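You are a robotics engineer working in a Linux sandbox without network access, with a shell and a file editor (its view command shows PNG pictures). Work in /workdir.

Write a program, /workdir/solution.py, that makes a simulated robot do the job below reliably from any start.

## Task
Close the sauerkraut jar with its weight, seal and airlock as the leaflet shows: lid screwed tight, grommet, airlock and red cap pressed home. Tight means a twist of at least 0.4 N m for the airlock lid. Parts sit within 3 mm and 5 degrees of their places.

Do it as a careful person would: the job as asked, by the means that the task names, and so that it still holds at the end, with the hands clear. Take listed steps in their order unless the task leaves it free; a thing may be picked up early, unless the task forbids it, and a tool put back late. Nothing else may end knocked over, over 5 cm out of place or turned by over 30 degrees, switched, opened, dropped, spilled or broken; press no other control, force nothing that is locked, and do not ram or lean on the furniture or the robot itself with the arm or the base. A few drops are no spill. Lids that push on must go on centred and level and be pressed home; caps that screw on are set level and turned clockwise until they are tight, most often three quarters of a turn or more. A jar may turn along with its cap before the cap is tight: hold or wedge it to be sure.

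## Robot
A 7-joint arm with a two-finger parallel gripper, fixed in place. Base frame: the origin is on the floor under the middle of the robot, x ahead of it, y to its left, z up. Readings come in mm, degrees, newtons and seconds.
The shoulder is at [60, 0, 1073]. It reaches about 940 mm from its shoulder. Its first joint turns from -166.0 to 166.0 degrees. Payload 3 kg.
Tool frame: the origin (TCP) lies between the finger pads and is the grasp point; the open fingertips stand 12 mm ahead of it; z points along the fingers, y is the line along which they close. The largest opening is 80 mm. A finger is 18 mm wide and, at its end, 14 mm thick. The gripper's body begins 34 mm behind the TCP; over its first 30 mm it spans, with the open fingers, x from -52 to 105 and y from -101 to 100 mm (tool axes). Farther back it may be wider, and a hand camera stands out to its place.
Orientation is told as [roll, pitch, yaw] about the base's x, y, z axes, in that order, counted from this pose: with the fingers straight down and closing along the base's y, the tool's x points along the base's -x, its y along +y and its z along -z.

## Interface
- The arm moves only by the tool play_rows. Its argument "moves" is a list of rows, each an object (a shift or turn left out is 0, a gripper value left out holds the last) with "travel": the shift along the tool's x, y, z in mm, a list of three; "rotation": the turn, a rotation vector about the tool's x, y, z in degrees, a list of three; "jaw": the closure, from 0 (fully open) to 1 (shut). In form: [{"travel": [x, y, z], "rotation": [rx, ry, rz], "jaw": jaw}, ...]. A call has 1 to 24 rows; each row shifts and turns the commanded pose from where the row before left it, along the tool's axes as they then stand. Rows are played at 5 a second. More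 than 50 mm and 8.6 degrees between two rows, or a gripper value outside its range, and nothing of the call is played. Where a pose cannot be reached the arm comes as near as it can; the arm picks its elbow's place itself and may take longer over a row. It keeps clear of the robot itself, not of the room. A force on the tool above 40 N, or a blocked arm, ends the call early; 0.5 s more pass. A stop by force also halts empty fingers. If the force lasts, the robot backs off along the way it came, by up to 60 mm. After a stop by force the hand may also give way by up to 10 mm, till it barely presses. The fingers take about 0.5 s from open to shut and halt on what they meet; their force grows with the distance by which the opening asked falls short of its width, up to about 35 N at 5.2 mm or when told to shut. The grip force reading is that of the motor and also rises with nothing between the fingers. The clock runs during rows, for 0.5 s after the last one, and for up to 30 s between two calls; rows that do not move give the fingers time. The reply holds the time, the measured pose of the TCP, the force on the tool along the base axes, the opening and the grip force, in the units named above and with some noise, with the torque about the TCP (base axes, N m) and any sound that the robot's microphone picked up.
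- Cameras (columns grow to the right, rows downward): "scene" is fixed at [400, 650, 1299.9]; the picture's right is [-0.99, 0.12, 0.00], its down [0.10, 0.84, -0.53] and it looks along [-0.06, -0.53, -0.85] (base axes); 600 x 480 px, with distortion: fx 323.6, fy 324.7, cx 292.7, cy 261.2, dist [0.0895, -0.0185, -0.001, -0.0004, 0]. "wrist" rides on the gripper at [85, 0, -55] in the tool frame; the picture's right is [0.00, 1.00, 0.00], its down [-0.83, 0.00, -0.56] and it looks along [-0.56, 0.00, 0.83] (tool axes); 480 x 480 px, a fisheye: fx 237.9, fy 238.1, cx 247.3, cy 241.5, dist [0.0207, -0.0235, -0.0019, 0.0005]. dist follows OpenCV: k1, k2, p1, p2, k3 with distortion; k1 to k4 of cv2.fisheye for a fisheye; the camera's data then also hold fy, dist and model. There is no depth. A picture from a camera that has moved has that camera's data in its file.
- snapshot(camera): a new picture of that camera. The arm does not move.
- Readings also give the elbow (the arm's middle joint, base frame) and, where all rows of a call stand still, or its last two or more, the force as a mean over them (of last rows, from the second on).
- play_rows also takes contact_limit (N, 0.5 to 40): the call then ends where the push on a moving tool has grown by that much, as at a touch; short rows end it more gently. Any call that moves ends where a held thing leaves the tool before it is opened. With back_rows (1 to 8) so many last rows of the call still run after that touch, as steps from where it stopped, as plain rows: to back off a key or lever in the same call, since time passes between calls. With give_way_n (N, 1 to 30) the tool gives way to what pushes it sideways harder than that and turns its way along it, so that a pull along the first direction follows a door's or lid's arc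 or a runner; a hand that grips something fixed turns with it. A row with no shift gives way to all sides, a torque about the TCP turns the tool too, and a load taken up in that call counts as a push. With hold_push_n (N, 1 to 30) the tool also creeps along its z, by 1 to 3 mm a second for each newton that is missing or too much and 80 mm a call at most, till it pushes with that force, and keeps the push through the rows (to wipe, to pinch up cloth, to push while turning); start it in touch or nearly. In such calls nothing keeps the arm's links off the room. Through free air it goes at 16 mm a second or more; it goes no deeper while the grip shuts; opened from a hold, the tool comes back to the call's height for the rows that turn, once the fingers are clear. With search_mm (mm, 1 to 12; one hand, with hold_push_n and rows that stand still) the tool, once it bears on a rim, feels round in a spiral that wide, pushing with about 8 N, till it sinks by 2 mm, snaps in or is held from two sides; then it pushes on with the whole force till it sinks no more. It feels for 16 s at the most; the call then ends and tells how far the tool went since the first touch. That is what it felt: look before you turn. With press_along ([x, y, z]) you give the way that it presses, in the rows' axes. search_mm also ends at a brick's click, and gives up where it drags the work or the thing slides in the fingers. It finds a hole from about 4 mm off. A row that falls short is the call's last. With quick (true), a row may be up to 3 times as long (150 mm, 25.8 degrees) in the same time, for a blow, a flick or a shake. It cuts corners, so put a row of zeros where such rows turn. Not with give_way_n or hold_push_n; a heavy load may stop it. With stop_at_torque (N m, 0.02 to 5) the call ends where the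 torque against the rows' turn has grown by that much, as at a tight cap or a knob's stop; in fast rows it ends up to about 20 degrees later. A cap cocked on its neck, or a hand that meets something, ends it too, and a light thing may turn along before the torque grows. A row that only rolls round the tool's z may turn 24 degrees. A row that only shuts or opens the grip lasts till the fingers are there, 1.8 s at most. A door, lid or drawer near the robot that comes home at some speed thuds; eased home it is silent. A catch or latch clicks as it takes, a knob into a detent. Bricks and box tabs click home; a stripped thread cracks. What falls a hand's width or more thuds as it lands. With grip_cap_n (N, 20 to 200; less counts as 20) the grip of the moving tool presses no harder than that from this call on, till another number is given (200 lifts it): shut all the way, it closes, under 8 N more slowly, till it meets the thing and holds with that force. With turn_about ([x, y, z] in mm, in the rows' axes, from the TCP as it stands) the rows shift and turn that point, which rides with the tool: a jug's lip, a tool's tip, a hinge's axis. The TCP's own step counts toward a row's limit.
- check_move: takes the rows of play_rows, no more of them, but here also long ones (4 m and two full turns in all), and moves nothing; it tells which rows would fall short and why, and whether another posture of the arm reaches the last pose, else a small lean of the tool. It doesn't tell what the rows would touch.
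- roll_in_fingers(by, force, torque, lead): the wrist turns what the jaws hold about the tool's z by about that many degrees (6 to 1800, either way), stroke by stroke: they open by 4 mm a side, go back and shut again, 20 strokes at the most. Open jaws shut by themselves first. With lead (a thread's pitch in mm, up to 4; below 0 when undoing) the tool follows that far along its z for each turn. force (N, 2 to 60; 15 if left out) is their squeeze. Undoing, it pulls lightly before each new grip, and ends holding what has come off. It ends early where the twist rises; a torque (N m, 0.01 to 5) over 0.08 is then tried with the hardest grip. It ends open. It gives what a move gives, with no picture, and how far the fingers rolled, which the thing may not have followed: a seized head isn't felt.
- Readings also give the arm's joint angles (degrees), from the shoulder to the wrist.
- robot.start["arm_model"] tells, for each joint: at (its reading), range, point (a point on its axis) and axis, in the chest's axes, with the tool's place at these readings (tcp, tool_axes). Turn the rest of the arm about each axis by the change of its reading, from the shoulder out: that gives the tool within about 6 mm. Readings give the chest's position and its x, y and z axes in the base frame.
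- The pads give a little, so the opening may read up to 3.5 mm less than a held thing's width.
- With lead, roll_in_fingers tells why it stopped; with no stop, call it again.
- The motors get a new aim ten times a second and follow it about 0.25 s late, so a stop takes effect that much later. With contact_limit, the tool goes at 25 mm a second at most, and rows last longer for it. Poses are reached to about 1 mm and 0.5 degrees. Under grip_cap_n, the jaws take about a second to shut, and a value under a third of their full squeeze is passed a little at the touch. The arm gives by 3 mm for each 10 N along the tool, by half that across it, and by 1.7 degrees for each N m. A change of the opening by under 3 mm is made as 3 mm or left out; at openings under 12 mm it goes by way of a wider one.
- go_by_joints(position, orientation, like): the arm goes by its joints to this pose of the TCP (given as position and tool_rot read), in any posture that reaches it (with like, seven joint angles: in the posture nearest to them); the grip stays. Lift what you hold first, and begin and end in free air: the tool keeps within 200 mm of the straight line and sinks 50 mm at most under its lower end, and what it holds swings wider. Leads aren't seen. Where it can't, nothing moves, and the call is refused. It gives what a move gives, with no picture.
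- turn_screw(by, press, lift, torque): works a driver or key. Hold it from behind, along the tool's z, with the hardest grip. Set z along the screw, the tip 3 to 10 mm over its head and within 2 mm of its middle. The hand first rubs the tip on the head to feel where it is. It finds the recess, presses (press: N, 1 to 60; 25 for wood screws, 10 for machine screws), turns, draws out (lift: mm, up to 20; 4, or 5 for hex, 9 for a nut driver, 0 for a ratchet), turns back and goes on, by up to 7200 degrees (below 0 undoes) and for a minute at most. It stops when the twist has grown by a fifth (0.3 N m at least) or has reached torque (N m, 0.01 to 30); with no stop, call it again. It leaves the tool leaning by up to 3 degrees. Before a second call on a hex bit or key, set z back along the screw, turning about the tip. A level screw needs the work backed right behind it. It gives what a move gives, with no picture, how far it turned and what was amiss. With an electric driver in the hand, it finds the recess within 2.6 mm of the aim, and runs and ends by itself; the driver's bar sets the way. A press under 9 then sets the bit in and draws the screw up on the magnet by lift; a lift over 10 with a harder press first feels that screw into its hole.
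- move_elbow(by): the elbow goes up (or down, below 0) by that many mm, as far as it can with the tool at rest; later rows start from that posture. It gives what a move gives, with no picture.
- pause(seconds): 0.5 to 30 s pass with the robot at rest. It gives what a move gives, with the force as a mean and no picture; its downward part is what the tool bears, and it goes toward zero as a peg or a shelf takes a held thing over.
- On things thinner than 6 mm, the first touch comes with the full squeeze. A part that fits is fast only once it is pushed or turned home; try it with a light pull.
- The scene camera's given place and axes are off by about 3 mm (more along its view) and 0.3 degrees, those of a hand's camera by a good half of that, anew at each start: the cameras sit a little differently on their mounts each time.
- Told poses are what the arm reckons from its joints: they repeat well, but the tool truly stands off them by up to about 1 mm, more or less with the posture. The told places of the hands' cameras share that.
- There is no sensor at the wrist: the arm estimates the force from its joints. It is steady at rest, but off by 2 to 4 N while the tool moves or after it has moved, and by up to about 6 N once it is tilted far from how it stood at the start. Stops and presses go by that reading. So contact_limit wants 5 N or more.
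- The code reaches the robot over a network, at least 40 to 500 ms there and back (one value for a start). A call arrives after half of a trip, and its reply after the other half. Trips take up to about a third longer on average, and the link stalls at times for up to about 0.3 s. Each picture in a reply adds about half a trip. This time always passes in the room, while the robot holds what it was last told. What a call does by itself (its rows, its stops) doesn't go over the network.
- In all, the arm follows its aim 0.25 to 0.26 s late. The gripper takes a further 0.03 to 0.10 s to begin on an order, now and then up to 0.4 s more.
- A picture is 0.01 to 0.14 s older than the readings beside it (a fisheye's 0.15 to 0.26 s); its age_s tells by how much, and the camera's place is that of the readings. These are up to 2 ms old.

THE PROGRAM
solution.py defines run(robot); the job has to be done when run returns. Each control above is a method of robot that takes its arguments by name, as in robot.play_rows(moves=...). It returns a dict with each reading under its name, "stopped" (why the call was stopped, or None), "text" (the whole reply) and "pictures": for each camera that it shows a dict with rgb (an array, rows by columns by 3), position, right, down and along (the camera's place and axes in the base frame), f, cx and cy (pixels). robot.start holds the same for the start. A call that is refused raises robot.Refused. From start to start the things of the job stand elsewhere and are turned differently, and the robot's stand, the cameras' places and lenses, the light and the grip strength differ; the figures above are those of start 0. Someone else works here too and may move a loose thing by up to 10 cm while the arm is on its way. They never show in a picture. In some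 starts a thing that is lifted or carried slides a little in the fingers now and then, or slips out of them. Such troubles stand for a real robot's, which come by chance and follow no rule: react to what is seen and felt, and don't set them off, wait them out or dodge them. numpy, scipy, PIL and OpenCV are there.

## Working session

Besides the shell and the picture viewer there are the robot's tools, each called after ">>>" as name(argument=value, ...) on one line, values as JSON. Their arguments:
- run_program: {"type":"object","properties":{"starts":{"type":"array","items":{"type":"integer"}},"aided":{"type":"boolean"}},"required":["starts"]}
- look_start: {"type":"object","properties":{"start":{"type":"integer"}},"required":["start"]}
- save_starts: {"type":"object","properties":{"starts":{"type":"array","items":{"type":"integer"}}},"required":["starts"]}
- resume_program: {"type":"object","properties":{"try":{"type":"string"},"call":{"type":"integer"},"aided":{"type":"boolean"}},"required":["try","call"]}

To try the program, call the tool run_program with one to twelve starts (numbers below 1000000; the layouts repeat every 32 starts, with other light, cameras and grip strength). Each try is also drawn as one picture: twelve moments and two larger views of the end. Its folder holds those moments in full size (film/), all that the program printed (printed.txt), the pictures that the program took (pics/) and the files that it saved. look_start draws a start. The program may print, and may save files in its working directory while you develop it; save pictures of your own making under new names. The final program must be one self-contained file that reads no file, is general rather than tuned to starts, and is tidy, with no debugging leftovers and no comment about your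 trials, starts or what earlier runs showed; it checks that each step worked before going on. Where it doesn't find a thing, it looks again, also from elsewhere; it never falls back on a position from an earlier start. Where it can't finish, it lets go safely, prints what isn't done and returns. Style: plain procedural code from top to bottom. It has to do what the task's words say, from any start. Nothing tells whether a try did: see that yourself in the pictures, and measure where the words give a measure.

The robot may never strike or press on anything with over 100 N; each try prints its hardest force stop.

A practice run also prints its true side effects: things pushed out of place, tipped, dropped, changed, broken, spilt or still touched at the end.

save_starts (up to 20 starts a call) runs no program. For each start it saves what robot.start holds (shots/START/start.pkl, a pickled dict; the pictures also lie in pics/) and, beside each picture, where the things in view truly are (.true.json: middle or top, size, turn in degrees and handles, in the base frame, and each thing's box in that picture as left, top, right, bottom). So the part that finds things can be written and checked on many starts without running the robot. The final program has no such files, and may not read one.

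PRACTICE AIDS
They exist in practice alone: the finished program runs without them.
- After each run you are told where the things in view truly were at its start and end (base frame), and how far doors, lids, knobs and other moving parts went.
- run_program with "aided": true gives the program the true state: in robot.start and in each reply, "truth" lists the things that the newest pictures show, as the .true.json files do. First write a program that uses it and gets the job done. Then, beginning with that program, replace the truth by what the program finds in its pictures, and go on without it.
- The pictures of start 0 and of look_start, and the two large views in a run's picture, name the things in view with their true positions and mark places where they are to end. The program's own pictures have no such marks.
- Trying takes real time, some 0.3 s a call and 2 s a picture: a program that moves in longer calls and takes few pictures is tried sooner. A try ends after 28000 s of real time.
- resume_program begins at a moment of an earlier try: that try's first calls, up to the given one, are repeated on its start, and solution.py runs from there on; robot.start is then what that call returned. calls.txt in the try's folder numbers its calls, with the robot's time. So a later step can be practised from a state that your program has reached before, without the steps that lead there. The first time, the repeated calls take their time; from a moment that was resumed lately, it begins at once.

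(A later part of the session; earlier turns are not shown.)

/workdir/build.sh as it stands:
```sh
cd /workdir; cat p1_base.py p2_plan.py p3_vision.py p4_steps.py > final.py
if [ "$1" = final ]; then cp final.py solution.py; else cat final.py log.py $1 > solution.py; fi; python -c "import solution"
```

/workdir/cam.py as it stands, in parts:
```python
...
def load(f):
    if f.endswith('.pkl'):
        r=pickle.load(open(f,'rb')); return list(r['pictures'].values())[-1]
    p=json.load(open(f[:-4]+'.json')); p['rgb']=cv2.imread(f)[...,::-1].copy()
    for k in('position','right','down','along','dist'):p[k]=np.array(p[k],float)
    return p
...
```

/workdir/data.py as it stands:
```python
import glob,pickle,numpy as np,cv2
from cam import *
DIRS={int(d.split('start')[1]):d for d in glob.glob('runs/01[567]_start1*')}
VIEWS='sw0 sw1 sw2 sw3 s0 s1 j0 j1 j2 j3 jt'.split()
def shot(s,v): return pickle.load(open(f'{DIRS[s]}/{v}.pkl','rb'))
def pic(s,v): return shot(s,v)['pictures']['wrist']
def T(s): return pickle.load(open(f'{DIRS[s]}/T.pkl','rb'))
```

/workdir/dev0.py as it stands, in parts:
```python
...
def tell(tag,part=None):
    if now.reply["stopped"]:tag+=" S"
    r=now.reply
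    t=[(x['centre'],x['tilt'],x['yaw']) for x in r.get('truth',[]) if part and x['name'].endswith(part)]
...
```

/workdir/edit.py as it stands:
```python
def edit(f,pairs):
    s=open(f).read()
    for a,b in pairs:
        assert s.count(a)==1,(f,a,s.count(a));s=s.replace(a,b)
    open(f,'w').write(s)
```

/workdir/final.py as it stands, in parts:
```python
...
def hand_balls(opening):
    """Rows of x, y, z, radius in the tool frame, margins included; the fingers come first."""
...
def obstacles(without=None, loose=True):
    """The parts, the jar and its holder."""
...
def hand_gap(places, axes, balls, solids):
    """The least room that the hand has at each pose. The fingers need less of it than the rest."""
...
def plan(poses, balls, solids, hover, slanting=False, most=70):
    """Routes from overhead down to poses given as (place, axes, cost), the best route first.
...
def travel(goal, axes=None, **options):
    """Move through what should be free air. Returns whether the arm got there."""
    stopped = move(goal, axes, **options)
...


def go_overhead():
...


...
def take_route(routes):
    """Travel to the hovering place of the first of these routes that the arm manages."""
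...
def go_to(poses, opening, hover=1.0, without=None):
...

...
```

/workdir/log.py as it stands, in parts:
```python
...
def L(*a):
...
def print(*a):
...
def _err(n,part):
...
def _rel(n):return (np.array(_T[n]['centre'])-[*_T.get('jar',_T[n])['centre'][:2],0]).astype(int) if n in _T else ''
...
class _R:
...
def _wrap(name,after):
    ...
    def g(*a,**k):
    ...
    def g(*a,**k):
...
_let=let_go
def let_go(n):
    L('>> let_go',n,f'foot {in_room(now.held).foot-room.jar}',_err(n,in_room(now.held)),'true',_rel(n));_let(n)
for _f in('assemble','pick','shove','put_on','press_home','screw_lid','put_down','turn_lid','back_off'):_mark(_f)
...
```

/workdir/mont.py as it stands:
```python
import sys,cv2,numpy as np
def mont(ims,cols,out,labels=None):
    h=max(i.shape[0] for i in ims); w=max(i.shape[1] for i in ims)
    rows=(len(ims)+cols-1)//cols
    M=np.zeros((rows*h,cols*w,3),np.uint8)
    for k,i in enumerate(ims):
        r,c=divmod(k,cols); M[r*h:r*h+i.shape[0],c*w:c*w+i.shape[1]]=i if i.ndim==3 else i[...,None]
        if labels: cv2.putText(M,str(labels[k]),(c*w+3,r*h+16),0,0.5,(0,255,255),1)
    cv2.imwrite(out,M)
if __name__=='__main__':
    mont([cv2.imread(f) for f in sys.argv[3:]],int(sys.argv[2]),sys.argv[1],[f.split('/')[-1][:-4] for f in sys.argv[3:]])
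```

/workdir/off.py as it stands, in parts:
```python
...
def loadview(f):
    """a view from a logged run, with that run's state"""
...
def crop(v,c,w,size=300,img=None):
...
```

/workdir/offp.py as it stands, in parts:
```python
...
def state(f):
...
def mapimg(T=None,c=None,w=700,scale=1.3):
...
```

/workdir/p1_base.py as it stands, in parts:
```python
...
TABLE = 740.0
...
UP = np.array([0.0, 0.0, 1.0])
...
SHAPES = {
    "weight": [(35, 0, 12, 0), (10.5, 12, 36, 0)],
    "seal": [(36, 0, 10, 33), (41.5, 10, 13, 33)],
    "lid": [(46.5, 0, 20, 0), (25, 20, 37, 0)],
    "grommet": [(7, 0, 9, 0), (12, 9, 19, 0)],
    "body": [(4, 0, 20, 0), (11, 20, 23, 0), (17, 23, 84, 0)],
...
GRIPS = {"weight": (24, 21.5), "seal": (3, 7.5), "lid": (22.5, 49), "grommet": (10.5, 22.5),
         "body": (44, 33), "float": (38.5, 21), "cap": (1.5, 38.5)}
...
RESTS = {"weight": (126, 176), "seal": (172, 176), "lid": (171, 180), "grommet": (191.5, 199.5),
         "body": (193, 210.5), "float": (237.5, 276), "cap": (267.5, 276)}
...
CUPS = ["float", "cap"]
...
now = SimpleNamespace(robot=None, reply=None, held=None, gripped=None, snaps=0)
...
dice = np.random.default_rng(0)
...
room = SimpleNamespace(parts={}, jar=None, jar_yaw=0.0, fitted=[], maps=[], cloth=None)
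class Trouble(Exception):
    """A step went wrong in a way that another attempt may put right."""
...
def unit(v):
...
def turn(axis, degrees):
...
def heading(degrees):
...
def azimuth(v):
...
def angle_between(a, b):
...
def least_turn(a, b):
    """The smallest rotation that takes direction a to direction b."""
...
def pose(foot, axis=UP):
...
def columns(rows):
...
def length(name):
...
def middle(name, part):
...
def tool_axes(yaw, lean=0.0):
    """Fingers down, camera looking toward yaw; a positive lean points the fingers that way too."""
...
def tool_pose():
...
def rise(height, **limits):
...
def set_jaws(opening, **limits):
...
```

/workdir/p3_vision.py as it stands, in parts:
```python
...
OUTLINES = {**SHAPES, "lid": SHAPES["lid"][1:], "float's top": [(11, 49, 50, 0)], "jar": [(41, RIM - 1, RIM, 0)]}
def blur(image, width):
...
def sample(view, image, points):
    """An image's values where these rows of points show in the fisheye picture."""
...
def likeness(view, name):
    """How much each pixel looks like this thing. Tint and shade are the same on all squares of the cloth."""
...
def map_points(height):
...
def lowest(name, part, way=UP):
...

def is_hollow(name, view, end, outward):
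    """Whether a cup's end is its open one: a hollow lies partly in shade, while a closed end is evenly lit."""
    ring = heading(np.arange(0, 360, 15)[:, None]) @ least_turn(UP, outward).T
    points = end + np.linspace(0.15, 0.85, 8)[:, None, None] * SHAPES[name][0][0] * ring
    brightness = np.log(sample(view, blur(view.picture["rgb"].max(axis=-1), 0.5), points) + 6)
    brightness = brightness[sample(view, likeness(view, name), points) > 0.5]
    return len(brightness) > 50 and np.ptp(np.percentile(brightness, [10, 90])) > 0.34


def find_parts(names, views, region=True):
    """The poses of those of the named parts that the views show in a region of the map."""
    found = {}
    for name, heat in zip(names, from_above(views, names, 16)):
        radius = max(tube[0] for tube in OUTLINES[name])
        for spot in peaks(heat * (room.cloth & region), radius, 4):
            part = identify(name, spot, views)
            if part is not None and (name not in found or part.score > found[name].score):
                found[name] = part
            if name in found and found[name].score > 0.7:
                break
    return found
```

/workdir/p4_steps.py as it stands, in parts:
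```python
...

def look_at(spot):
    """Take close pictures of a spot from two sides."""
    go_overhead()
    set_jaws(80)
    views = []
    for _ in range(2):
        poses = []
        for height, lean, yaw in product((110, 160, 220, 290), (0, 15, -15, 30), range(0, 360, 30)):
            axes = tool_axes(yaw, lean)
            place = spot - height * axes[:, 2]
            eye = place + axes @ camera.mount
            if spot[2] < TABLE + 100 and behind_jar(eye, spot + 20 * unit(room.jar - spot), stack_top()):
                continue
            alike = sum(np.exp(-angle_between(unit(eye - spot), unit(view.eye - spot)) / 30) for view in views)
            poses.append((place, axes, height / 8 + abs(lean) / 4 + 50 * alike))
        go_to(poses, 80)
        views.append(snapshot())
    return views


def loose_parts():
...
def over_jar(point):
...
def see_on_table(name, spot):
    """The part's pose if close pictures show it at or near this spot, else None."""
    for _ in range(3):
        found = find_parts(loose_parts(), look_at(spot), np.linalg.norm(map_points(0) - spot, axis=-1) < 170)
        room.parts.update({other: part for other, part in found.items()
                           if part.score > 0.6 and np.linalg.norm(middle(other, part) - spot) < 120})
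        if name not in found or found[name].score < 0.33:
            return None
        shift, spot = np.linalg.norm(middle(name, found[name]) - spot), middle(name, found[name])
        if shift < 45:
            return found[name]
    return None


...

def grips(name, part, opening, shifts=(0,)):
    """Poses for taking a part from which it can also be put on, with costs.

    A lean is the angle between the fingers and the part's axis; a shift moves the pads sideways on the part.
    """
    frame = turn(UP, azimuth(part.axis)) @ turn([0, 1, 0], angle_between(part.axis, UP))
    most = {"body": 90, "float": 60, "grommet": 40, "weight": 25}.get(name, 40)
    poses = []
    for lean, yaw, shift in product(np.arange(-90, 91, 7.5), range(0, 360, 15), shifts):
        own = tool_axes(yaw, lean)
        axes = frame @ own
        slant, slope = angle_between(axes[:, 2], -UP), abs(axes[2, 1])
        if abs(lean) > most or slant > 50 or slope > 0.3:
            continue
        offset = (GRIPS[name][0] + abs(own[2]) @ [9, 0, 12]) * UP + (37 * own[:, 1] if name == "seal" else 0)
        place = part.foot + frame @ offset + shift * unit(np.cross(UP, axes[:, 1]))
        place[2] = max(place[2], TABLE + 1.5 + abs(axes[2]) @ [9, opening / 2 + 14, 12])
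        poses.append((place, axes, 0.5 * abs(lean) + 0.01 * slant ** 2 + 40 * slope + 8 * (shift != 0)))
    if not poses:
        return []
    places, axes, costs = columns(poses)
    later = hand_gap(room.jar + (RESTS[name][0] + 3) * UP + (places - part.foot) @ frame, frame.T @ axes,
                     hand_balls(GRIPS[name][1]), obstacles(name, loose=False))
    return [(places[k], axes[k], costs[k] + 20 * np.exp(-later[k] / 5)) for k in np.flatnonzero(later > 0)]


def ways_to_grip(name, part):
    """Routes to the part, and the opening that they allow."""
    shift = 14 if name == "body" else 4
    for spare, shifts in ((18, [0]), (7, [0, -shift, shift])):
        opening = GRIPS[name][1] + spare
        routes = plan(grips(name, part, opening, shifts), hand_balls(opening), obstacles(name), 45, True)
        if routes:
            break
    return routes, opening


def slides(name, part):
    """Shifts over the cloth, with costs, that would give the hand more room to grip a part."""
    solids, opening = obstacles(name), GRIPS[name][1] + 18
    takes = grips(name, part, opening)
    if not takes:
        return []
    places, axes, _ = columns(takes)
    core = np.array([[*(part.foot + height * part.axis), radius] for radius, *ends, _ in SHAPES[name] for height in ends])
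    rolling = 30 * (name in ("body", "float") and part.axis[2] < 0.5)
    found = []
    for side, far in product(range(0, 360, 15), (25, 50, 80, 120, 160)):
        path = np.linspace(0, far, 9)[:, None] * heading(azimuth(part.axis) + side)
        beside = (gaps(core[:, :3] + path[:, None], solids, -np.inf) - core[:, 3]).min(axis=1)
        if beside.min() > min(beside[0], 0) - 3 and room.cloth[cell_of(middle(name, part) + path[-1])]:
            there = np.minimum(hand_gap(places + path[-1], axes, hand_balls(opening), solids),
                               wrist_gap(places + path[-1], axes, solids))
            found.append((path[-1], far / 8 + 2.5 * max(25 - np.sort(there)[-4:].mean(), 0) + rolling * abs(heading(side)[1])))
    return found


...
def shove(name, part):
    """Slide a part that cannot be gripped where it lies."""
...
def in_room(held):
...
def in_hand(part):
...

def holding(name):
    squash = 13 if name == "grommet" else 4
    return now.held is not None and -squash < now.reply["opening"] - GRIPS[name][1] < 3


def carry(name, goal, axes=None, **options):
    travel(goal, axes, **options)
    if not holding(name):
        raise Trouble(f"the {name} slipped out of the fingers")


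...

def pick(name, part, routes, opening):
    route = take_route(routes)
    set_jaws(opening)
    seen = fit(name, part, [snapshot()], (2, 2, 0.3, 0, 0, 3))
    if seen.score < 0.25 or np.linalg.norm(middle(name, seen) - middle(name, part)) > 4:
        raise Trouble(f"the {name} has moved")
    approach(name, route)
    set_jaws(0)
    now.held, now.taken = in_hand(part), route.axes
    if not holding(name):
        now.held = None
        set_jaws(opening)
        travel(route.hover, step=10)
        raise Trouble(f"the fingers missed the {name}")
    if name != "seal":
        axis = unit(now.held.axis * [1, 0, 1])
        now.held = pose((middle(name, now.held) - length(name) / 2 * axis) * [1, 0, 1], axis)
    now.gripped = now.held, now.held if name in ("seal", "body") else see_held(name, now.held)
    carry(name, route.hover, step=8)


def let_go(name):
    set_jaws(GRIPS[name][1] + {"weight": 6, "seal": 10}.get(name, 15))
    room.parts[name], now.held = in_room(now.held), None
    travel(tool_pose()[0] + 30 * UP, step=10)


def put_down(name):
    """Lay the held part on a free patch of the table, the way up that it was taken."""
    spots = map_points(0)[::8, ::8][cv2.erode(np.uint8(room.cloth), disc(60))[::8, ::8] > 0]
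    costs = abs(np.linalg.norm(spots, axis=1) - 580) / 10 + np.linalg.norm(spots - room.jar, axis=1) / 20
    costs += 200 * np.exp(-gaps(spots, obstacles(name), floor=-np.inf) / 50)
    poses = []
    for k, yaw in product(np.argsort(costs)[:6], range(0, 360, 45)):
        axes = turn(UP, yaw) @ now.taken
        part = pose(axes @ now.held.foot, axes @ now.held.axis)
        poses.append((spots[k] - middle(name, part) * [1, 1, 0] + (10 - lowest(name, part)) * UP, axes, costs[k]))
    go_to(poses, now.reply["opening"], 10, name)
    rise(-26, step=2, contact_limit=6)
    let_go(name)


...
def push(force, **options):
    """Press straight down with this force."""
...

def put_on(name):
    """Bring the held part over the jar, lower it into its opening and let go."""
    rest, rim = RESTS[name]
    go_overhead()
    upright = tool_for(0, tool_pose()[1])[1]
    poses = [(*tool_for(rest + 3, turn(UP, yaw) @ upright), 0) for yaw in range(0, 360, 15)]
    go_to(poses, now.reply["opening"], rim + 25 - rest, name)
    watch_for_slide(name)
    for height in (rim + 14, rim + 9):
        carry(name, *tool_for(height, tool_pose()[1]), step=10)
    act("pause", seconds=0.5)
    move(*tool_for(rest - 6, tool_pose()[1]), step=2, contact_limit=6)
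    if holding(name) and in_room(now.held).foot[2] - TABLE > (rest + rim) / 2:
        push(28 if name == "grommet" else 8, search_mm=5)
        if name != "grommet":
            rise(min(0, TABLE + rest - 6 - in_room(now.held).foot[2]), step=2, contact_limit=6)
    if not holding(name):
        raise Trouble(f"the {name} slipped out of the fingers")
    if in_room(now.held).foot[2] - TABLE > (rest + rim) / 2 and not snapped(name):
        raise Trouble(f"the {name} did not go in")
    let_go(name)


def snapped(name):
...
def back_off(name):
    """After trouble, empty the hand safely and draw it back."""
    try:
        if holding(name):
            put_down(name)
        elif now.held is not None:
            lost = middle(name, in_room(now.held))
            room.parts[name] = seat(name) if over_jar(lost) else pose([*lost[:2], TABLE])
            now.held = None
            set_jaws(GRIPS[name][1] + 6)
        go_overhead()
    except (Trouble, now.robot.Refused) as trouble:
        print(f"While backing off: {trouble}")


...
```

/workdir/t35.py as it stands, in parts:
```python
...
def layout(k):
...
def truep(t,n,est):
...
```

```bash
cd /workdir && cat > tmp/e2.py <<'EOF'
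import sys; sys.path.insert(0,'/workdir')
from edit import edit
s=open('p3_vision.py').read()
a=s.index('def is_hollow');b=s.index('def find_parts')
s=s[:a]+'''def open_end_as_foot(name, part, views):
    """Tell a cup's ends apart: its hollow lies partly in shade, while its closed end is evenly lit."""
    centre, half, hollow = middle(name, part), length(name) / 2, 0
    ring = SHAPES[name][0][0] * heading(np.arange(0, 360, 15)[:, None]) @ least_turn(UP, part.axis).T
    for view in views:
        facing = unit(view.eye - centre) @ part.axis
        face = centre + np.sign(facing) * half * part.axis + np.linspace(0.15, 0.85, 8)[:, None, None] * ring
        brightness = np.log(sample(view, blur(view.picture["rgb"].max(axis=-1), 0.5), face) + 6)
        brightness = brightness[sample(view, likeness(view, name), face) > 0.5]
        if len(brightness) > 50:
            hollow += facing * (np.ptp(np.percentile(brightness, [10, 90])) - 0.31)
    return pose(centre + half * part.axis, -part.axis) if hollow > 0 else part


'''+s[b:]
open('p3_vision.py','w').write(s)
edit('p4_steps.py',[
('''def look_at(spot):
    """Take close pictures of a spot from two sides."""''','''def look_at(spot, line=0 * UP):
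    """Take close pictures of a spot from two sides, if possible along a line."""'''),
('''            poses.append((place, axes, height / 8 + abs(lean) / 4 + 50 * alike))''',
'''            poses.append((place, axes, height / 8 + abs(lean) / 4 + 50 * alike - 40 * abs(unit(eye - spot) @ line)))'''),
('''        found = find_parts(loose_parts(), look_at(spot), np.linalg.norm(map_points(0) - spot, axis=-1) < 170)
''','''        views = look_at(spot)
        found = find_parts(loose_parts(), views, np.linalg.norm(map_points(0) - spot, axis=-1) < 170)
'''),
('''        if name not in found or found[name].score < 0.33:
            return None
        shift, spot = np.linalg.norm(middle(name, found[name]) - spot), middle(name, found[name])
        if shift < 45:
            return found[name]
    return None
''','''        part = found.get(name)
        if part is None or part.score < 0.33:
            return None
        shift, spot = np.linalg.norm(middle(name, part) - spot), middle(name, part)
        if shift < 45 and name in CUPS:
            return open_end_as_foot(name, part, views if part.axis[2] > 0.7 else look_at(spot, part.axis))
        if shift < 45:
            return part
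    return None
'''),
('''{"body": 90, "float": 60, "grommet": 40, "weight": 25}.get(name, 40)''','''{"weight": 25, "body": 90, "float": 60, "cap": 60}.get(name, 40)'''),
('''def ways_to_grip(name, part):
    """Routes to the part, and the opening that they allow."""
    shift = 14 if name == "body" else 4
    for spare, shifts in ((18, [0]), (7, [0, -shift, shift])):
        opening = GRIPS[name][1] + spare
        routes = plan(grips(name, part, opening, shifts), hand_balls(opening), obstacles(name), 45, True)
        if routes:
            break
    return routes, opening
''','''def rough_grips(name, part, opening, shifts):
    """Poses for taking a part by its bulk, only to set it down better."""
    bulk = part.foot + np.mean(max(OUTLINES[name])[1:3]) * part.axis
    poses = []
    for lean, side, shift in product(np.arange(-52.5, 53, 7.5), range(0, 360, 15), shifts):
        axes = tool_axes(azimuth(part.axis) + side, lean)
        _, across, along = axes.T
        place = bulk + 37 * across * (name == "seal") + shift * np.cross(UP, across)
        place[2] = max(place[2], TABLE + 1.5 + abs(axes[2]) @ [9, opening / 2 + 14, 12])
        too_deep = max(along @ place - lowest(name, part, along) - 30, 0)
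        if name == "grommet" or abs(across @ part.axis) < 0.2:
            cost = 0.5 * angle_between(along, -part.axis) + 15 * (lean < 0) + 3 * too_deep + 8 * (shift != 0)
            poses.append((place - too_deep * along, axes, cost))
    return poses


def ways_to_grip(name, part, kind):
    """Routes to a kind of grip on the part, each with the opening that it allows."""
    width = 69 if name == "weight" and kind is rough_grips else GRIPS[name][1]
    shift = 14 if name == "body" else 4
    for opening, shifts in ((min(width + 18, 80), [0]), (width + 7, [0, -shift, shift])):
        routes = plan(kind(name, part, opening, shifts), hand_balls(opening), obstacles(name), 45, True)
        for route in routes:
            route.opening, route.width = opening, width
        if routes:
            break
    return routes
'''),
('''def holding(name):
    squash = 13 if name == "grommet" else 4
    return now.held is not None and -squash < now.reply["opening"] - GRIPS[name][1] < 3
''','''def holding():
    return now.held is not None and now.reply["opening"] > 0.6
'''),
('''    travel(goal, axes, **options)
    if not holding(name):''','''    travel(goal, axes, **options)
    if not holding():'''),
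('''def pick(name, part, routes, opening):
    route = take_route(routes)
    set_jaws(opening)
''','''def pick(name, part, routes):
    route = take_route(routes)
    set_jaws(route.opening)
'''),
('''    set_jaws(0)
    now.held, now.taken = in_hand(part), route.axes
    if not holding(name):
        now.held = None
        set_jaws(opening)
        travel(route.hover, step=10)
        raise Trouble(f"the fingers missed the {name}")
''','''    squash = {"grommet": 13, "seal": 6.5}.get(name, 4)
    if not -squash < set_jaws(0) - route.width < 3:
        set_jaws(route.opening)
        travel(route.hover, step=10)
        raise Trouble(f"the fingers missed the {name}")
    now.held = in_hand(part)
'''),
('''def let_go(name):
    set_jaws(GRIPS[name][1] + {"weight": 6, "seal": 10}.get(name, 15))
    room.parts[name], now.held = in_room(now.held), None
    travel(tool_pose()[0] + 30 * UP, step=10)
''','''def let_go(name, way_out):
    set_jaws(max(GRIPS[name][1], now.reply["opening"]) + {"weight": 6, "seal": 10}.get(name, 15))
    room.parts[name], now.held = in_room(now.held), None
    travel(tool_pose()[0] + way_out, step=10)
'''),
('''    """Lay the held part on a free patch of the table, the way up that it was taken."""''',
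'''    """Set the held part on a free patch of the table, as nearly upright as the hand allows; the body is laid flat."""'''),
('''    for k, yaw in product(np.argsort(costs)[:6], range(0, 360, 45)):
        axes = turn(UP, yaw) @ now.taken
        part = pose(axes @ now.held.foot, axes @ now.held.axis)
        poses.append((spots[k] - middle(name, part) * [1, 1, 0] + (10 - lowest(name, part)) * UP, axes, costs[k]))
    go_to(poses, now.reply["opening"], 10, name)
    rise(-26, step=2, contact_limit=6)
    let_go(name)
''','''    for k, yaw, lean in product(np.argsort(costs)[:8], range(0, 360, 30), np.arange(-82.5, 83, 7.5)):
        axes = tool_axes(yaw, lean)
        part = pose(axes @ now.held.foot, axes @ now.held.axis)
        tilt = abs(angle_between(part.axis, UP) - 90 * (name == "body"))
        poses.append((spots[k] - middle(name, part) * [1, 1, 0] + (3 - lowest(name, part)) * UP, axes, costs[k] + 2 * tilt))
    route = go_to(poses, now.reply["opening"], 20, name)
    rise(-24, step=2, contact_limit=6)
    let_go(name, -80 * route.axes[:, 2])
'''),
('''    if holding(name) and in_room(now.held).foot[2] - TABLE > (rest + rim) / 2:
        push(28 if name == "grommet" else 8, search_mm=5)
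        if name != "grommet":
            rise(min(0, TABLE + rest - 6 - in_room(now.held).foot[2]), step=2, contact_limit=6)
    if not holding(name):
        raise Trouble(f"the {name} slipped out of the fingers")
    if in_room(now.held).foot[2] - TABLE > (rest + rim) / 2 and not snapped(name):
        raise Trouble(f"the {name} did not go in")
    let_go(name)
''','''    if holding() and on_rim(name):
        push(28 if name == "grommet" else 8, search_mm=5)
        if name != "grommet":
            rise(min(0, TABLE + rest - 6 - in_room(now.held).foot[2]), step=2, contact_limit=6)
    if not holding():
        raise Trouble(f"the {name} slipped out of the fingers")
    if on_rim(name):
        raise Trouble(f"the {name} did not go in")
    let_go(name, 30 * UP)
'''),
('''def put_on(name):''','''def on_rim(name):
    """Whether the held part has stopped on the rim of its opening. The seal enters too little to tell."""
    return name != "seal" and not snapped(name) and in_room(now.held).foot[2] - TABLE > np.mean(RESTS[name])


def put_on(name):'''),
('''        if holding(name):
            put_down(name)''','''        if holding():
            put_down(name)'''),
('''            if holding(name):
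                put_on(name)
''','''            if holding():
                put_on(name)
'''),
('''            go_overhead()
            routes, opening = ways_to_grip(name, part)
            misses += 1
            if (routes and misses % 3) or over_jar(middle(name, part)):
                pick(name, part, routes, opening)
                misses = 0
                put_on(name)
            else:
                shove(name, part)
''','''            go_overhead()
            misses += 1
            for kind, finish in [(grips, put_on), (rough_grips, put_down)][max((misses - 1) % 4 - 1, 0):]:
                routes = ways_to_grip(name, part, kind)
                if routes:
                    pick(name, part, routes)
                    misses = 0
                    finish(name)
                    break
            else:
                shove(name, part)
'''),
('''    takes = grips(name, part, opening)
    if not takes:
''','''    takes = grips(name, part, opening, [0])
    if not takes or over_jar(middle(name, part)):
'''),
('def grips(name, part, opening, shifts=(0,)):','def grips(name, part, opening, shifts):'),
])
edit('log.py',[('''def let_go(n):
    L('>> let_go',n,f'foot {in_room(now.held).foot-room.jar}',_err(n,in_room(now.held)),'true',_rel(n));_let(n)''',
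'''def let_go(n,w):
    L('>> let_go',n,f'foot {in_room(now.held).foot-room.jar}',_err(n,in_room(now.held)),'true',_rel(n));_let(n,w)
_wrap('open_end_as_foot',lambda r,a,t:L(' ends',a[0],'flipped' if r is not a[1] else 'kept',_err(a[0],r)))''')])
EOF
python tmp/e2.py && sh build.sh && grep -l "lay{" t*.py; cat > t55.py <<'EOF'
from offp import *
from t35 import layout,truep
import t35
for k in map(int,sys.argv[1:]):
    t=layout(k);o=f'{k:2}'
    for n in SHAPES:room.parts[n]=truep(t,n,room.parts[n])
    for n in SHAPES:
        r=ways_to_grip(n,room.parts[n],grips)
        if not r or r[0].gap<5:
            o+=f' | {n[:2]} '+(f'std gap {r[0].gap:.0f}' if r else 'no std')
            r=ways_to_grip(n,room.parts[n],rough_grips)
            o+=(f' rough gap {r[0].gap:3.0f} slant {angle_between(r[0].axes[:,2],-UP):2.0f} lam {angle_between(r[0].axes[:,2],-room.parts[n].axis):.0f} y.a {r[0].axes[:,1]@room.parts[n].axis:.2f} op {r[0].opening}' if r else ' no rough')
        room.fitted.append(n);room.parts.pop(n)
    print(o,flush=True)
EOF
OMP_NUM_THREADS=1 python t55.py 0 1 2 6 7 14 15 23 29
```

```text
t34.py
t35.py
t37.py
 0 | gr std gap 3 no rough | bo no std rough gap  16 slant 15 lam 95 y.a -0.00 op 51
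 1 | bo std gap 4 rough gap   5 slant 38 lam 52 y.a 0.00 op 51
 2 | gr no std rough gap   0 slant 53 lam 100 y.a -0.61 op 40.5
 6
 7 | bo std gap 4 rough gap   6 slant 15 lam 75 y.a 0.00 op 51
14 | li no std no rough
15 | bo std gap 4 no rough
23 | bo std gap 1 rough gap   1 slant 23 lam 112 y.a -0.00 op 51
29 | bo no std no rough
```

```bash
cd /workdir && ls runs/028_start162 | head -80 | tr '\n' ' '; awk '/>> assemble grommet/,0' runs/028_start162/log.txt | head -30 | cut -c1-200; cat t34.py
```

```text
calls.txt film film.png log.txt pics printed.txt s044.pkl s059.pkl s069.pkl s094.pkl s108.pkl s116.pkl s139.pkl s153.pkl s163.pkl s186.pkl s191.pkl s197.pkl s203.pkl s221.pkl s235.pkl s248.pkl s261.pkl s284.pkl s297.pkl s310.pkl s349.pkl s362.pkl s375.pkl s388.pkl s401.pkl s414.pkl solution.py v001.pkl v002.pkl v003.pkl v004.pkl v005.pkl v006.pkl v007.pkl v008.pkl v009.pkl v010.pkl v011.pkl v012.pkl v013.pkl v014.pkl v015.pkl v016.pkl v017.pkl v018.pkl v019.pkl v020.pkl v021.pkl v022.pkl v023.pkl v024.pkl v025.pkl v026.pkl v027.pkl v028.pkl v029.pkl v030.pkl v031.pkl v032.pkl v033.pkl v034.pkl v035.pkl v036.pkl v037.pkl v038.pkl v039.pkl v040.pkl v041.pkl v042.pkl v043.pkl v044.pkl v045.pkl v046.pkl v047.pkl [221 401s] >> assemble grommet
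[223 403s]  plan 0.7s n=209 cost 21 gap 29 slant 15 joints False [ 40. 50.  6. 78. 10. 42. -54.]
[229 414s]  plan 0.8s n=197 cost 35 gap 15 slant 15 joints False [ 38.  48.  13.  84. -23.  36. -148.]
[233 422s]  found v35 grommet 0.80 [600. 581. 750.] err [-1.1 -0.5 -0.3] tilt 59.0/57
[235 426s]  plan 0.0s n=0
[235 426s]  plan 0.0s n=0
[235 426s] >> shove grommet
[235 426s]  plan 0.3s n=0
[235 426s]  plan 0.6s n=0
[235 426s] PRINT Trouble with the grommet: there is no clear way
[235 426s] >> back_off grommet
[236 431s]  plan 0.7s n=170 cost 21 gap 29 slant 15 joints False [ 39. 50.  6. 78.  9. 42. -53.]
[242 443s]  plan 0.7s n=197 cost 35 gap 15 slant 15 joints False [ 38.  48.  13.  84. -23.  36. -147.]
[246 451s]  found v37 grommet 0.79 [600. 581. 750.] err [-1.2 -0.4 -0.3] tilt 59.0/57
[248 456s]  plan 0.0s n=0
[248 456s]  plan 0.0s n=0
[248 456s] >> shove grommet
[248 456s]  plan 0.2s n=0
[248 456s]  plan 0.7s n=1 cost 253 gap 3 slant 28 joints True [37. 72. 6. 48. 16. 79. 44.]
[248 456s] PRINT Trouble with the grommet: there is no clear way
[248 456s] >> back_off grommet
[249 460s]  plan 0.7s n=175 cost 21 gap 29 slant 15 joints False [ 40. 50.  6. 78.  9. 42. -53.]
[255 472s]  plan 0.9s n=197 cost 35 gap 15 slant 15 joints False [ 38.  48.  13.  84. -23.  36. -147.]
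[259 480s]  found v39 grommet 0.80 [600. 580. 750.] err [-1.1 -0.5 -0.2] tilt 59.0/57
[261 485s]  plan 0.0s n=0
[261 485s]  plan 0.0s n=0
[261 485s] >> shove grommet
[261 485s]  plan 0.3s n=1 cost 232 gap 0 slant 30 joints True [35. 69. 10. 57. 22. 64. 66.]
[261 485s]  plan 0.6s n=4 cost 224 gap 8 slant 17 joints True [39. 75. 5. 42. 12. 69. 67.]
[272 515s]  plan 1.2s n=184 cost 20 gap 17 slant 0 joints False [42. 53. 8. 68. -8. 59. 21.]
# cache maps of all layouts
from off import *
import sys
out={}
for s in range(int(sys.argv[1]),int(sys.argv[2])):
    t,V=setup(s);map_room(V[:10]);F=find_parts(list(SHAPES),V[:10])
    print(s,s%32,'lean dir err',round((azimuth(room.maps[0][2])-t.get('leaflet',t['jar'])['yaw']-90+180)%360-180,1),flush=True)
    pickle.dump((dict(vars(room)),F,t,pickle.load(open(glob.glob(f'shots/{s%32}/start.pkl')[0],'rb'))),open(f'tmp/lay{s%32}.pkl','wb'))
```

```bash
cd /workdir && cat > t56.py <<'EOF'
from offp import *
T=state('runs/028_start162/s235.pkl');n='grommet';p=room.parts[n];print(p.foot,p.axis,room.jar,T.get('leaflet'))
for kind in grips,rough_grips:
    for op,sh in((40.5,[0]),(29.5,[0,-4,4])):
        P=kind(n,p,op,sh)
        if not P:continue
        pl,ax,c=columns(P);g=hand_gap(pl,ax,hand_balls(op),obstacles(n))
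        r=plan(P,hand_balls(op),obstacles(n),45,True)
        print(kind.__name__,op,len(P),'hand ok',(g>0).sum(),g.max().round(1),'routes',len(r),[(round(x.gap,1),round(angle_between(x.axes[:,2],-UP)),round(x.axes[:,1]@p.axis,2),round(x.cost)) for x in r[:4]])
im=mapimg(T,p.foot[:2],500,1.2)
v=cv2.imread('runs/028_start162/film.png');print(v.shape)
cv2.imwrite('tmp/m.png',im)
EOF
OMP_NUM_THREADS=1 python t56.py; ls runs/028_start162/film; python - <<'EOF'
import cv2,glob,numpy as np
a=cv2.imread('/workdir/tmp/m.png');f=sorted(glob.glob('/workdir/runs/028_start162/film/*'))
b=cv2.imread(f[-1]);b=cv2.resize(b,(int(b.shape[1]*600/b.shape[0]),600))
cv2.imwrite('/workdir/tmp/m.png',np.hstack([a,b]))
EOF
```

```text
[607.8 578.3 744.9] [-0.8  0.2  0.5] [491.1 420.4 740. ] {'name': 'airlock leaflet', 'centre': [456.0, 780.0, 873.0], 'size': [420.0, 193.0, 265.0], 'yaw': -37.0, 'tilt': 0, 'foot_top_z': [740.0, 1005.0]}
grips 40.5 24 hand ok 0 -36.0 routes 0 []
grips 29.5 72 hand ok 0 -36.0 routes 0 []
rough_grips 40.5 360 hand ok 2 0.1 routes 0 []
rough_grips 29.5 1080 hand ok 8 3.1 routes 0 []
(1000, 1280, 3)
00_0s.png
01_22s.png
02_61s.png
03_102s.png
04_145s.png
05_187s.png
06_267s.png
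07_330s.png
08_467s.png
09_580s.png
10_761s.png
11_835s.png
```

View /workdir/tmp/m.png

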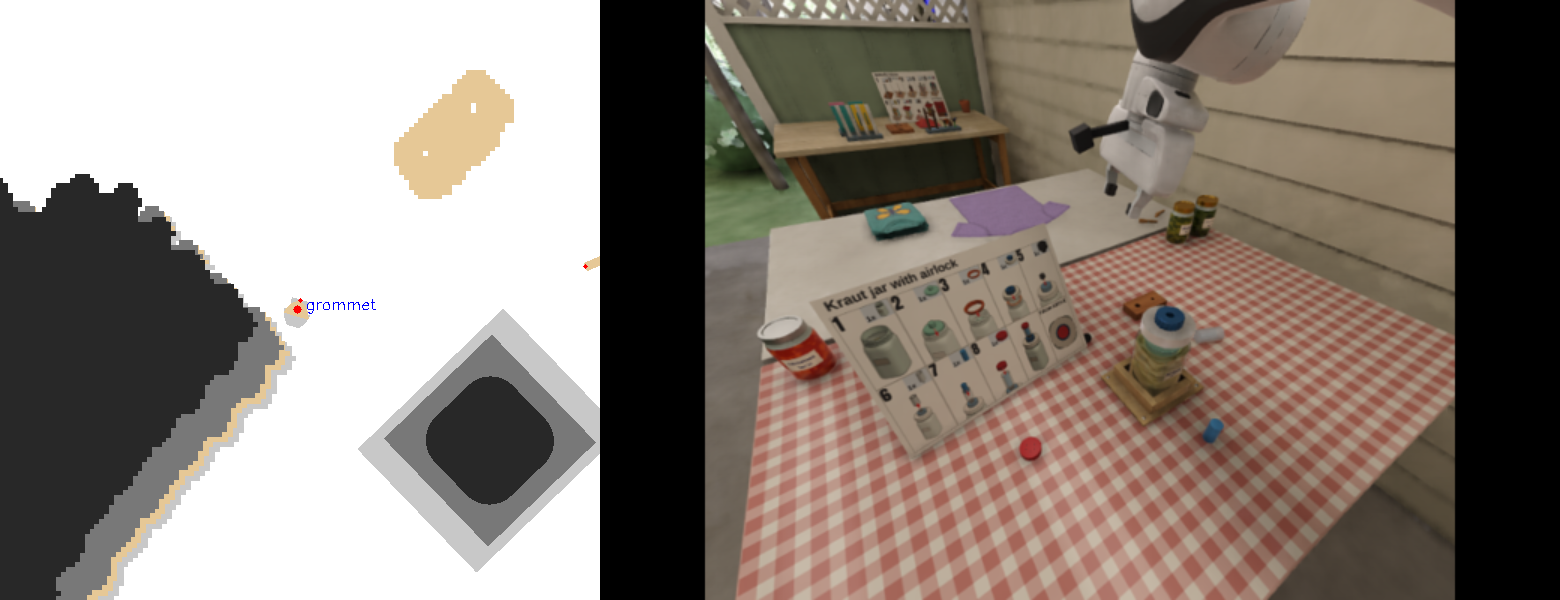

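```bash
cd /workdir && awk '/>> assemble grommet/,0' runs/028_start162/log.txt | grep -vE "plan|back_off" | cut -c1-170 | tail -32; python - <<'EOF'
import json,glob
for f in sorted(glob.glob('/workdir/shots/2/pics/*.true.json'))[:1]+sorted(glob.glob('/workdir/shots/34/pics/*.true.json'))[:1]:
    d=json.load(open(f));d=d if isinstance(d,list) else d.get('things',d)
    for t in d:
        if any(k in t['name'] for k in('grommet','leaflet')):print(f[-40:],{k:v for k,v in t.items() if k!='box'})
EOF
cat > t57.py <<'EOF'
from off import *
V=[loadview(f'runs/028_start162/v{k:03}.pkl') for k in(9,10,11,12,34,35)]
cv2.imwrite('tmp/m.png',np.vstack([np.hstack([crop(v,[600,581,750],260,400) for v in V[i:i+3]]) for i in(0,3)]))
EOF
python t57.py
```

```text
[261 485s] >> shove grommet
[282 534s]  found v41 grommet 0.65 [588. 580. 750.] err [-0.4 -0.9 -0.3] tilt 59.0/57
[284 539s] >> shove grommet
[284 539s] PRINT Trouble with the grommet: there is no clear way
[295 563s]  found v43 grommet 0.57 [587. 580. 750.] err [-0.8 -0.6 -0.3] tilt 59.0/57
[297 569s] >> shove grommet
[297 569s] PRINT Trouble with the grommet: there is no clear way
[308 593s]  found v45 grommet 0.58 [587. 581. 749.] err [-1.2 -0.3 -0.6] tilt 59.0/57
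[310 598s] >> shove grommet
[310 598s] PRINT Trouble with the grommet: there is no clear way
[321 623s]  found v47 grommet 0.56 [445. 467. 751.] err [-142.7 -113.5  1.2] tilt 59.0/57
[334 650s]  found v49 grommet 0.42 [587. 581. 749.] err [-0.6 0.5 -1.1] tilt 0.0/57
[347 675s]  found v51 grommet 0.69 [587. 580. 750.] err [-1. -0.5 -0.4] tilt 59.0/57
[349 682s] >> shove grommet
[349 682s] PRINT Trouble with the grommet: there is no clear way
[360 704s]  found v53 grommet 0.59 [587. 580. 749.] err [-1.1 -0.6 -0.7] tilt 59.0/57
[362 710s] >> shove grommet
[362 710s] PRINT Trouble with the grommet: there is no clear way
[373 735s]  found v55 grommet 0.55 [587. 580. 750.] err [-0.8 -0.7 -0.1] tilt 59.0/57
[375 741s] >> shove grommet
[375 741s] PRINT Trouble with the grommet: there is no clear way
[386 765s]  found v57 grommet 0.56 [587. 581. 749.] err [-0.9 -0.4 -0.6] tilt 59.0/57
[388 771s] >> shove grommet
[388 771s] PRINT Trouble with the grommet: there is no clear way
[399 796s]  found v59 grommet 0.57 [587. 580. 750.] err [-1.1 -0.6 -0.2] tilt 59.0/57
[401 803s] >> shove grommet
[401 803s] PRINT Trouble with the grommet: there is no clear way
[412 828s]  found v61 grommet 0.57 [587. 581. 749.] err [-1. -0.4 -0.7] tilt 59.0/57
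[414 835s] >> shove grommet
[414 835s] PRINT Trouble with the grommet: there is no clear way
[414 835s] PRINT Not done: grommet, body, float, cap
[414 835s] END real 862 cpu 147 snaps 0 weight[ 0  0 884]0 seal[ 0 -1 912]0 float[-100 -109 765]0 lid[ 0  0 921]0 grommet[ 97 160 750]57 body[ 162 -117 757]90 cap[-200 20
workdir/shots/2/pics/000_scene.true.json {'name': 'rubber grommet', 'centre': [601.0, 581.0, 750.0], 'size': [24.0, 23.0, 19.0], 'yaw': -46.0, 'tilt': 57, 'foot_top_z': [732.0, 768.0]}
orkdir/shots/34/pics/000_scene.true.json {'name': 'rubber grommet', 'centre': [601.0, 581.0, 750.0], 'size': [24.0, 23.0, 19.0], 'yaw': -46.0, 'tilt': 57, 'foot_top_z': [732.0, 768.0]}
```

View /workdir/tmp/m.png

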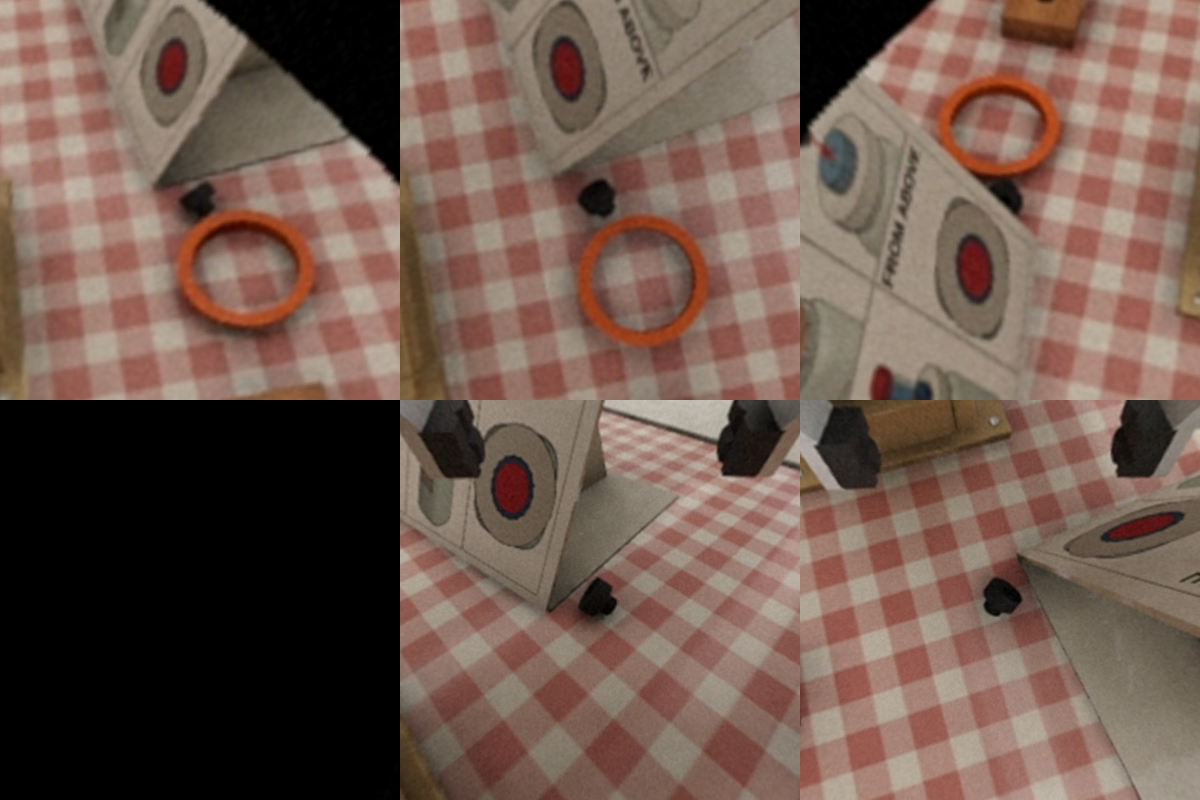

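```bash
cd /workdir && cat > t56.py <<'EOF'
from offp import *
def rnd(name,part,opening,N=6000,sh=8,roll=15):
    bulk=part.foot+np.mean(max(OUTLINES[name])[1:3])*part.axis
    axes=tool_axes(dice.uniform(0,360,(N,1)),dice.uniform(-55,45,(N,1)))@turn([1,0,0],dice.uniform(-roll,roll,(N,1)))
    pl=bulk+dice.uniform(-sh,sh,(N,1))*np.cross(UP,axes[:,:,1])+dice.uniform(-1,1,(N,1))*((opening-26)/2)*axes[:,:,1]*0
    pl[:,2]=np.maximum(pl[:,2],TABLE+1.5+abs(axes[:,2])@[9,opening/2+14,12])
    return [(p,a,0) for p,a in zip(pl,axes)]
for f in('s235','s284'):
  T=state(f'runs/028_start162/{f}.pkl');n='grommet';p=room.parts[n];maps=room.maps
  for give in(0,4,8):
    room.maps=[(maps[0][0]+give*(maps[0][0]>0),)+maps[0][1:],maps[1]]
    for op,sh,roll in((30,4,0),(30,8,0),(30,8,15)):
        P=rnd(n,p,op,sh=sh,roll=roll)
        pl,ax,c=columns(P);g=hand_gap(pl,ax,hand_balls(op),obstacles(n))
        r=plan(P,hand_balls(op),obstacles(n),45,True)
        print(f,'give',give,'shift',sh,'roll',roll,'hand ok',(g>0).sum(),g.max().round(1),'routes',len(r),[(round(x.gap,1),round(azimuth(-x.axes[:,0])),round(np.degrees(np.arcsin(-x.axes[2,0]))),round(np.degrees(np.arcsin(x.axes[2,1]))),round(x.axes[:,1]@p.axis,2)) for x in r[:3]])
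EOF
OMP_NUM_THREADS=1 python t56.py
```

```text
s235 give 0 shift 4 roll 0 hand ok 35 4.5 routes 0 []
s235 give 0 shift 8 roll 0 hand ok 47 6.0 routes 0 []
s235 give 0 shift 8 roll 15 hand ok 49 10.9 routes 7 [(np.float64(5.6), -30, -26, 8, np.float64(-0.18)), (np.float64(6.7), -33, -31, 6, np.float64(-0.24)), (np.float64(2.7), -28, -24, 9, np.float64(-0.15))]
s235 give 4 shift 4 roll 0 hand ok 130 6.7 routes 0 []
s235 give 4 shift 8 roll 0 hand ok 110 7.4 routes 0 []
s235 give 4 shift 8 roll 15 hand ok 182 19.1 routes 21 [(np.float64(11.9), -29, -34, 10, np.float64(-0.2)), (np.float64(7.1), 111, 24, 11, np.float64(0.72)), (np.float64(7.4), -33, -27, 5, np.float64(-0.24))]
s235 give 8 shift 4 roll 0 hand ok 192 11.1 routes 3 [(np.float64(0.5), 133, 27, 0, np.float64(0.43)), (np.float64(0.5), 133, 27, 0, np.float64(0.43)), (np.float64(0.5), 133, 27, 0, np.float64(0.43))]
s235 give 8 shift 8 roll 0 hand ok 154 9.8 routes 4 [(np.float64(0.1), 130, 27, 0, np.float64(0.48)), (np.float64(0.5), 137, 25, 0, np.float64(0.38)), (np.float64(0.5), 137, 25, 0, np.float64(0.38))]
s235 give 8 shift 8 roll 15 hand ok 200 17.6 routes 26 [(np.float64(4.3), 154, 26, -9, np.float64(0.12)), (np.float64(4.1), 154, 25, -8, np.float64(0.12)), (np.float64(5.4), -30, -29, 8, np.float64(-0.2))]
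s284 give 0 shift 4 roll 0 hand ok 1 3.4 routes 0 []
s284 give 0 shift 8 roll 0 hand ok 7 3.8 routes 0 []
s284 give 0 shift 8 roll 15 hand ok 12 9.6 routes 4 [(np.float64(9.6), -39, -44, 6, np.float64(-0.18)), (np.float64(6.5), -39, -44, 6, np.float64(-0.18)), (np.float64(1.6), -61, -51, -6, np.float64(-0.41))]
s284 give 4 shift 4 roll 0 hand ok 32 6.0 routes 9 [(np.float64(5.3), -48, -42, 0, np.float64(-0.28)), (np.float64(5.3), -47, -43, 0, np.float64(-0.27)), (np.float64(5.3), -48, -42, 0, np.float64(-0.28))]
s284 give 4 shift 8 roll 0 hand ok 64 8.9 routes 22 [(np.float64(3.5), -54, -50, 0, np.float64(-0.37)), (np.float64(3.7), -53, -50, 0, np.float64(-0.34)), (np.float64(5.3), -46, -45, 0, np.float64(-0.26))]
s284 give 4 shift 8 roll 15 hand ok 61 11.8 routes 13 [(np.float64(5.0), -36, -49, 8, np.float64(-0.17)), (np.float64(3.8), -50, -44, 0, np.float64(-0.3)), (np.float64(5.0), -36, -49, 8, np.float64(-0.17))]
s284 give 8 shift 4 roll 0 hand ok 60 9.2 routes 12 [(np.float64(8.9), -44, -39, 0, np.float64(-0.22)), (np.float64(8.9), -44, -39, 0, np.float64(-0.22)), (np.float64(3.5), -51, -45, 0, np.float64(-0.33))]
s284 give 8 shift 8 roll 0 hand ok 76 12.5 routes 25 [(np.float64(7.7), -50, -46, 0, np.float64(-0.31)), (np.float64(5.7), -45, -33, 0, np.float64(-0.24)), (np.float64(6.2), -49, -48, 0, np.float64(-0.3))]
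s284 give 8 shift 8 roll 15 hand ok 98 15.9 routes 30 [(np.float64(13.4), -33, -40, 6, np.float64(-0.09)), (np.float64(12.7), -38, -38, 3, np.float64(-0.15)), (np.float64(11.3), -38, -38, 3, np.float64(-0.15))]
```

```bash
cd /workdir && cat > tmp/e3.py <<'EOF'
import sys; sys.path.insert(0,'/workdir')
s=open('p4_steps.py').read()
a=s.index('def rough_grips');b=s.index('def slides')
s=s[:a]+'''def rough_grips(name, part, opening, shifts):
    """Random poses for taking a part by its bulk, only to set it down better."""
    yaw, lean, roll, shift = dice.uniform(-1, 1, (4, 20000, 1)) * np.reshape([180, 55, 15, 2 * max(shifts)], (4, 1, 1))
    axes = tool_axes(yaw, lean) @ turn([1, 0, 0], roll)
    across, along = axes[:, :, 1], axes[:, :, 2]
    bulk = part.foot + np.mean(max(OUTLINES[name])[1:3]) * part.axis
    places = bulk + 37 * (name == "seal") * across + shift * np.cross(UP, across)
    places[:, 2] = np.maximum(places[:, 2], TABLE + 1.5 + abs(axes[:, 2]) @ [9, opening / 2 + 14, 12])
    too_deep = np.maximum((along * places).sum(axis=1) - lowest(name, part, along) - 30, 0)
    costs = 0.5 * angle_between(along, -part.axis) + 3 * too_deep + (15 * (lean < 0) + 2 * abs(roll) + 2 * abs(shift))[:, 0]
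    askew = abs(across @ part.axis) * (0.2 if name == "grommet" else 1)
    return [(places[k] - too_deep[k] * along[k], axes[k], costs[k] + 100 * askew[k]) for k in np.flatnonzero(askew < 0.2)]


def ways_to_grip(name, part, kind):
    """Routes to a kind of grip on the part, each with the opening that it allows; the best first."""
    width = 69 if name == "weight" and kind is rough_grips else GRIPS[name][1]
    shift, found = 14 if name == "body" else 4, []
    for opening, shifts, extra in ((min(width + 18, 80), [0], 0), (width + 7, [0, -shift, shift], 15)):
        for route in plan(kind(name, part, opening, shifts), hand_balls(opening), obstacles(name), 45, True):
            route.opening, route.width, route.cost = opening, width, route.cost + extra
            found.append(route)
        if found and found[0].gap > 6:
            break
    return sorted(found, key=lambda route: route.cost)


'''+s[b:]
open('p4_steps.py','w').write(s)
EOF
python tmp/e3.py; sh build.sh; cat > t56.py <<'EOF'
from offp import *
for f in('s235','s284'):
  T=state(f'runs/028_start162/{f}.pkl');n='grommet';p=room.parts[n]
  for i in range(3):
        t=time.time();r=ways_to_grip(n,p,rough_grips)
        print(f,f'{time.time()-t:.1f}s',len(r),[f'gap {x.gap:.1f} yaw {azimuth(-x.axes[:,0]):.0f} lean {np.degrees(np.arcsin(-x.axes[2,0])):.0f} roll {np.degrees(np.arcsin(x.axes[2,1])):.0f} y.a {x.axes[:,1]@p.axis:.2f} op {x.opening} {x.place-middle(n,p)}' for x in r[:1]])
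EOF
OMP_NUM_THREADS=1 python t56.py & sed -i 's/op {r\[0\].opening}/op {r[0].opening} cost {r[0].cost:.0f}/' t55.py; OMP_NUM_THREADS=1 python t55.py 0 1 2 6 7 14 15 23 29 > tmp/a.txt; wait; cat tmp/a.txt
```

```text
s235 5.7s 37 ['gap 0.5 yaw 119 lean 28 roll 5 y.a 0.62 op 40.5 [-3.7  1.1  9.5]']
s235 5.9s 42 ['gap 2.7 yaw 110 lean 28 roll 8 y.a 0.71 op 40.5 [-3.7  1.1 11.5]']
s235 5.5s 58 ['gap 1.5 yaw 112 lean 28 roll 7 y.a 0.70 op 40.5 [-3.7  1.1 10.9]']
s284 2.8s 9 ['gap 2.9 yaw -51 lean -48 roll 2 y.a -0.33 op 29.5 [ 0.  -2.5  7.3]']
s284 2.7s 15 ['gap 0.5 yaw 108 lean 29 roll 13 y.a 0.61 op 40.5 [-3.4  1.9 13.9]']
s284 2.9s 6 ['gap 1.5 yaw -54 lean -49 roll 0 y.a -0.37 op 29.5 [-0.2 -2.6  6.6]']
 0 | gr std gap 3 rough gap   2 slant 27 lam 27 y.a -0.03 op 40.5 cost 54 | bo no std rough gap  20 slant 17 lam 96 y.a 0.01 op 51 cost 64
 1 | bo std gap 4 rough gap   6 slant 37 lam 53 y.a -0.01 op 51 cost 79
 2 | gr no std rough gap   1 slant 27 lam 82 y.a 0.52 op 40.5 cost 97
 6
 7 | bo std gap 4 rough gap   6 slant 14 lam 76 y.a -0.00 op 51 cost 77
14 | li no std no rough
15 | bo std gap 4 rough gap   4 slant 43 lam 49 y.a 0.14 op 51 cost 99
23 | bo std gap 1 rough gap   7 slant 22 lam 111 y.a -0.07 op 51 cost 86
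29 | bo no std rough gap   6 slant 29 lam 61 y.a -0.17 op 40 cost 201
```

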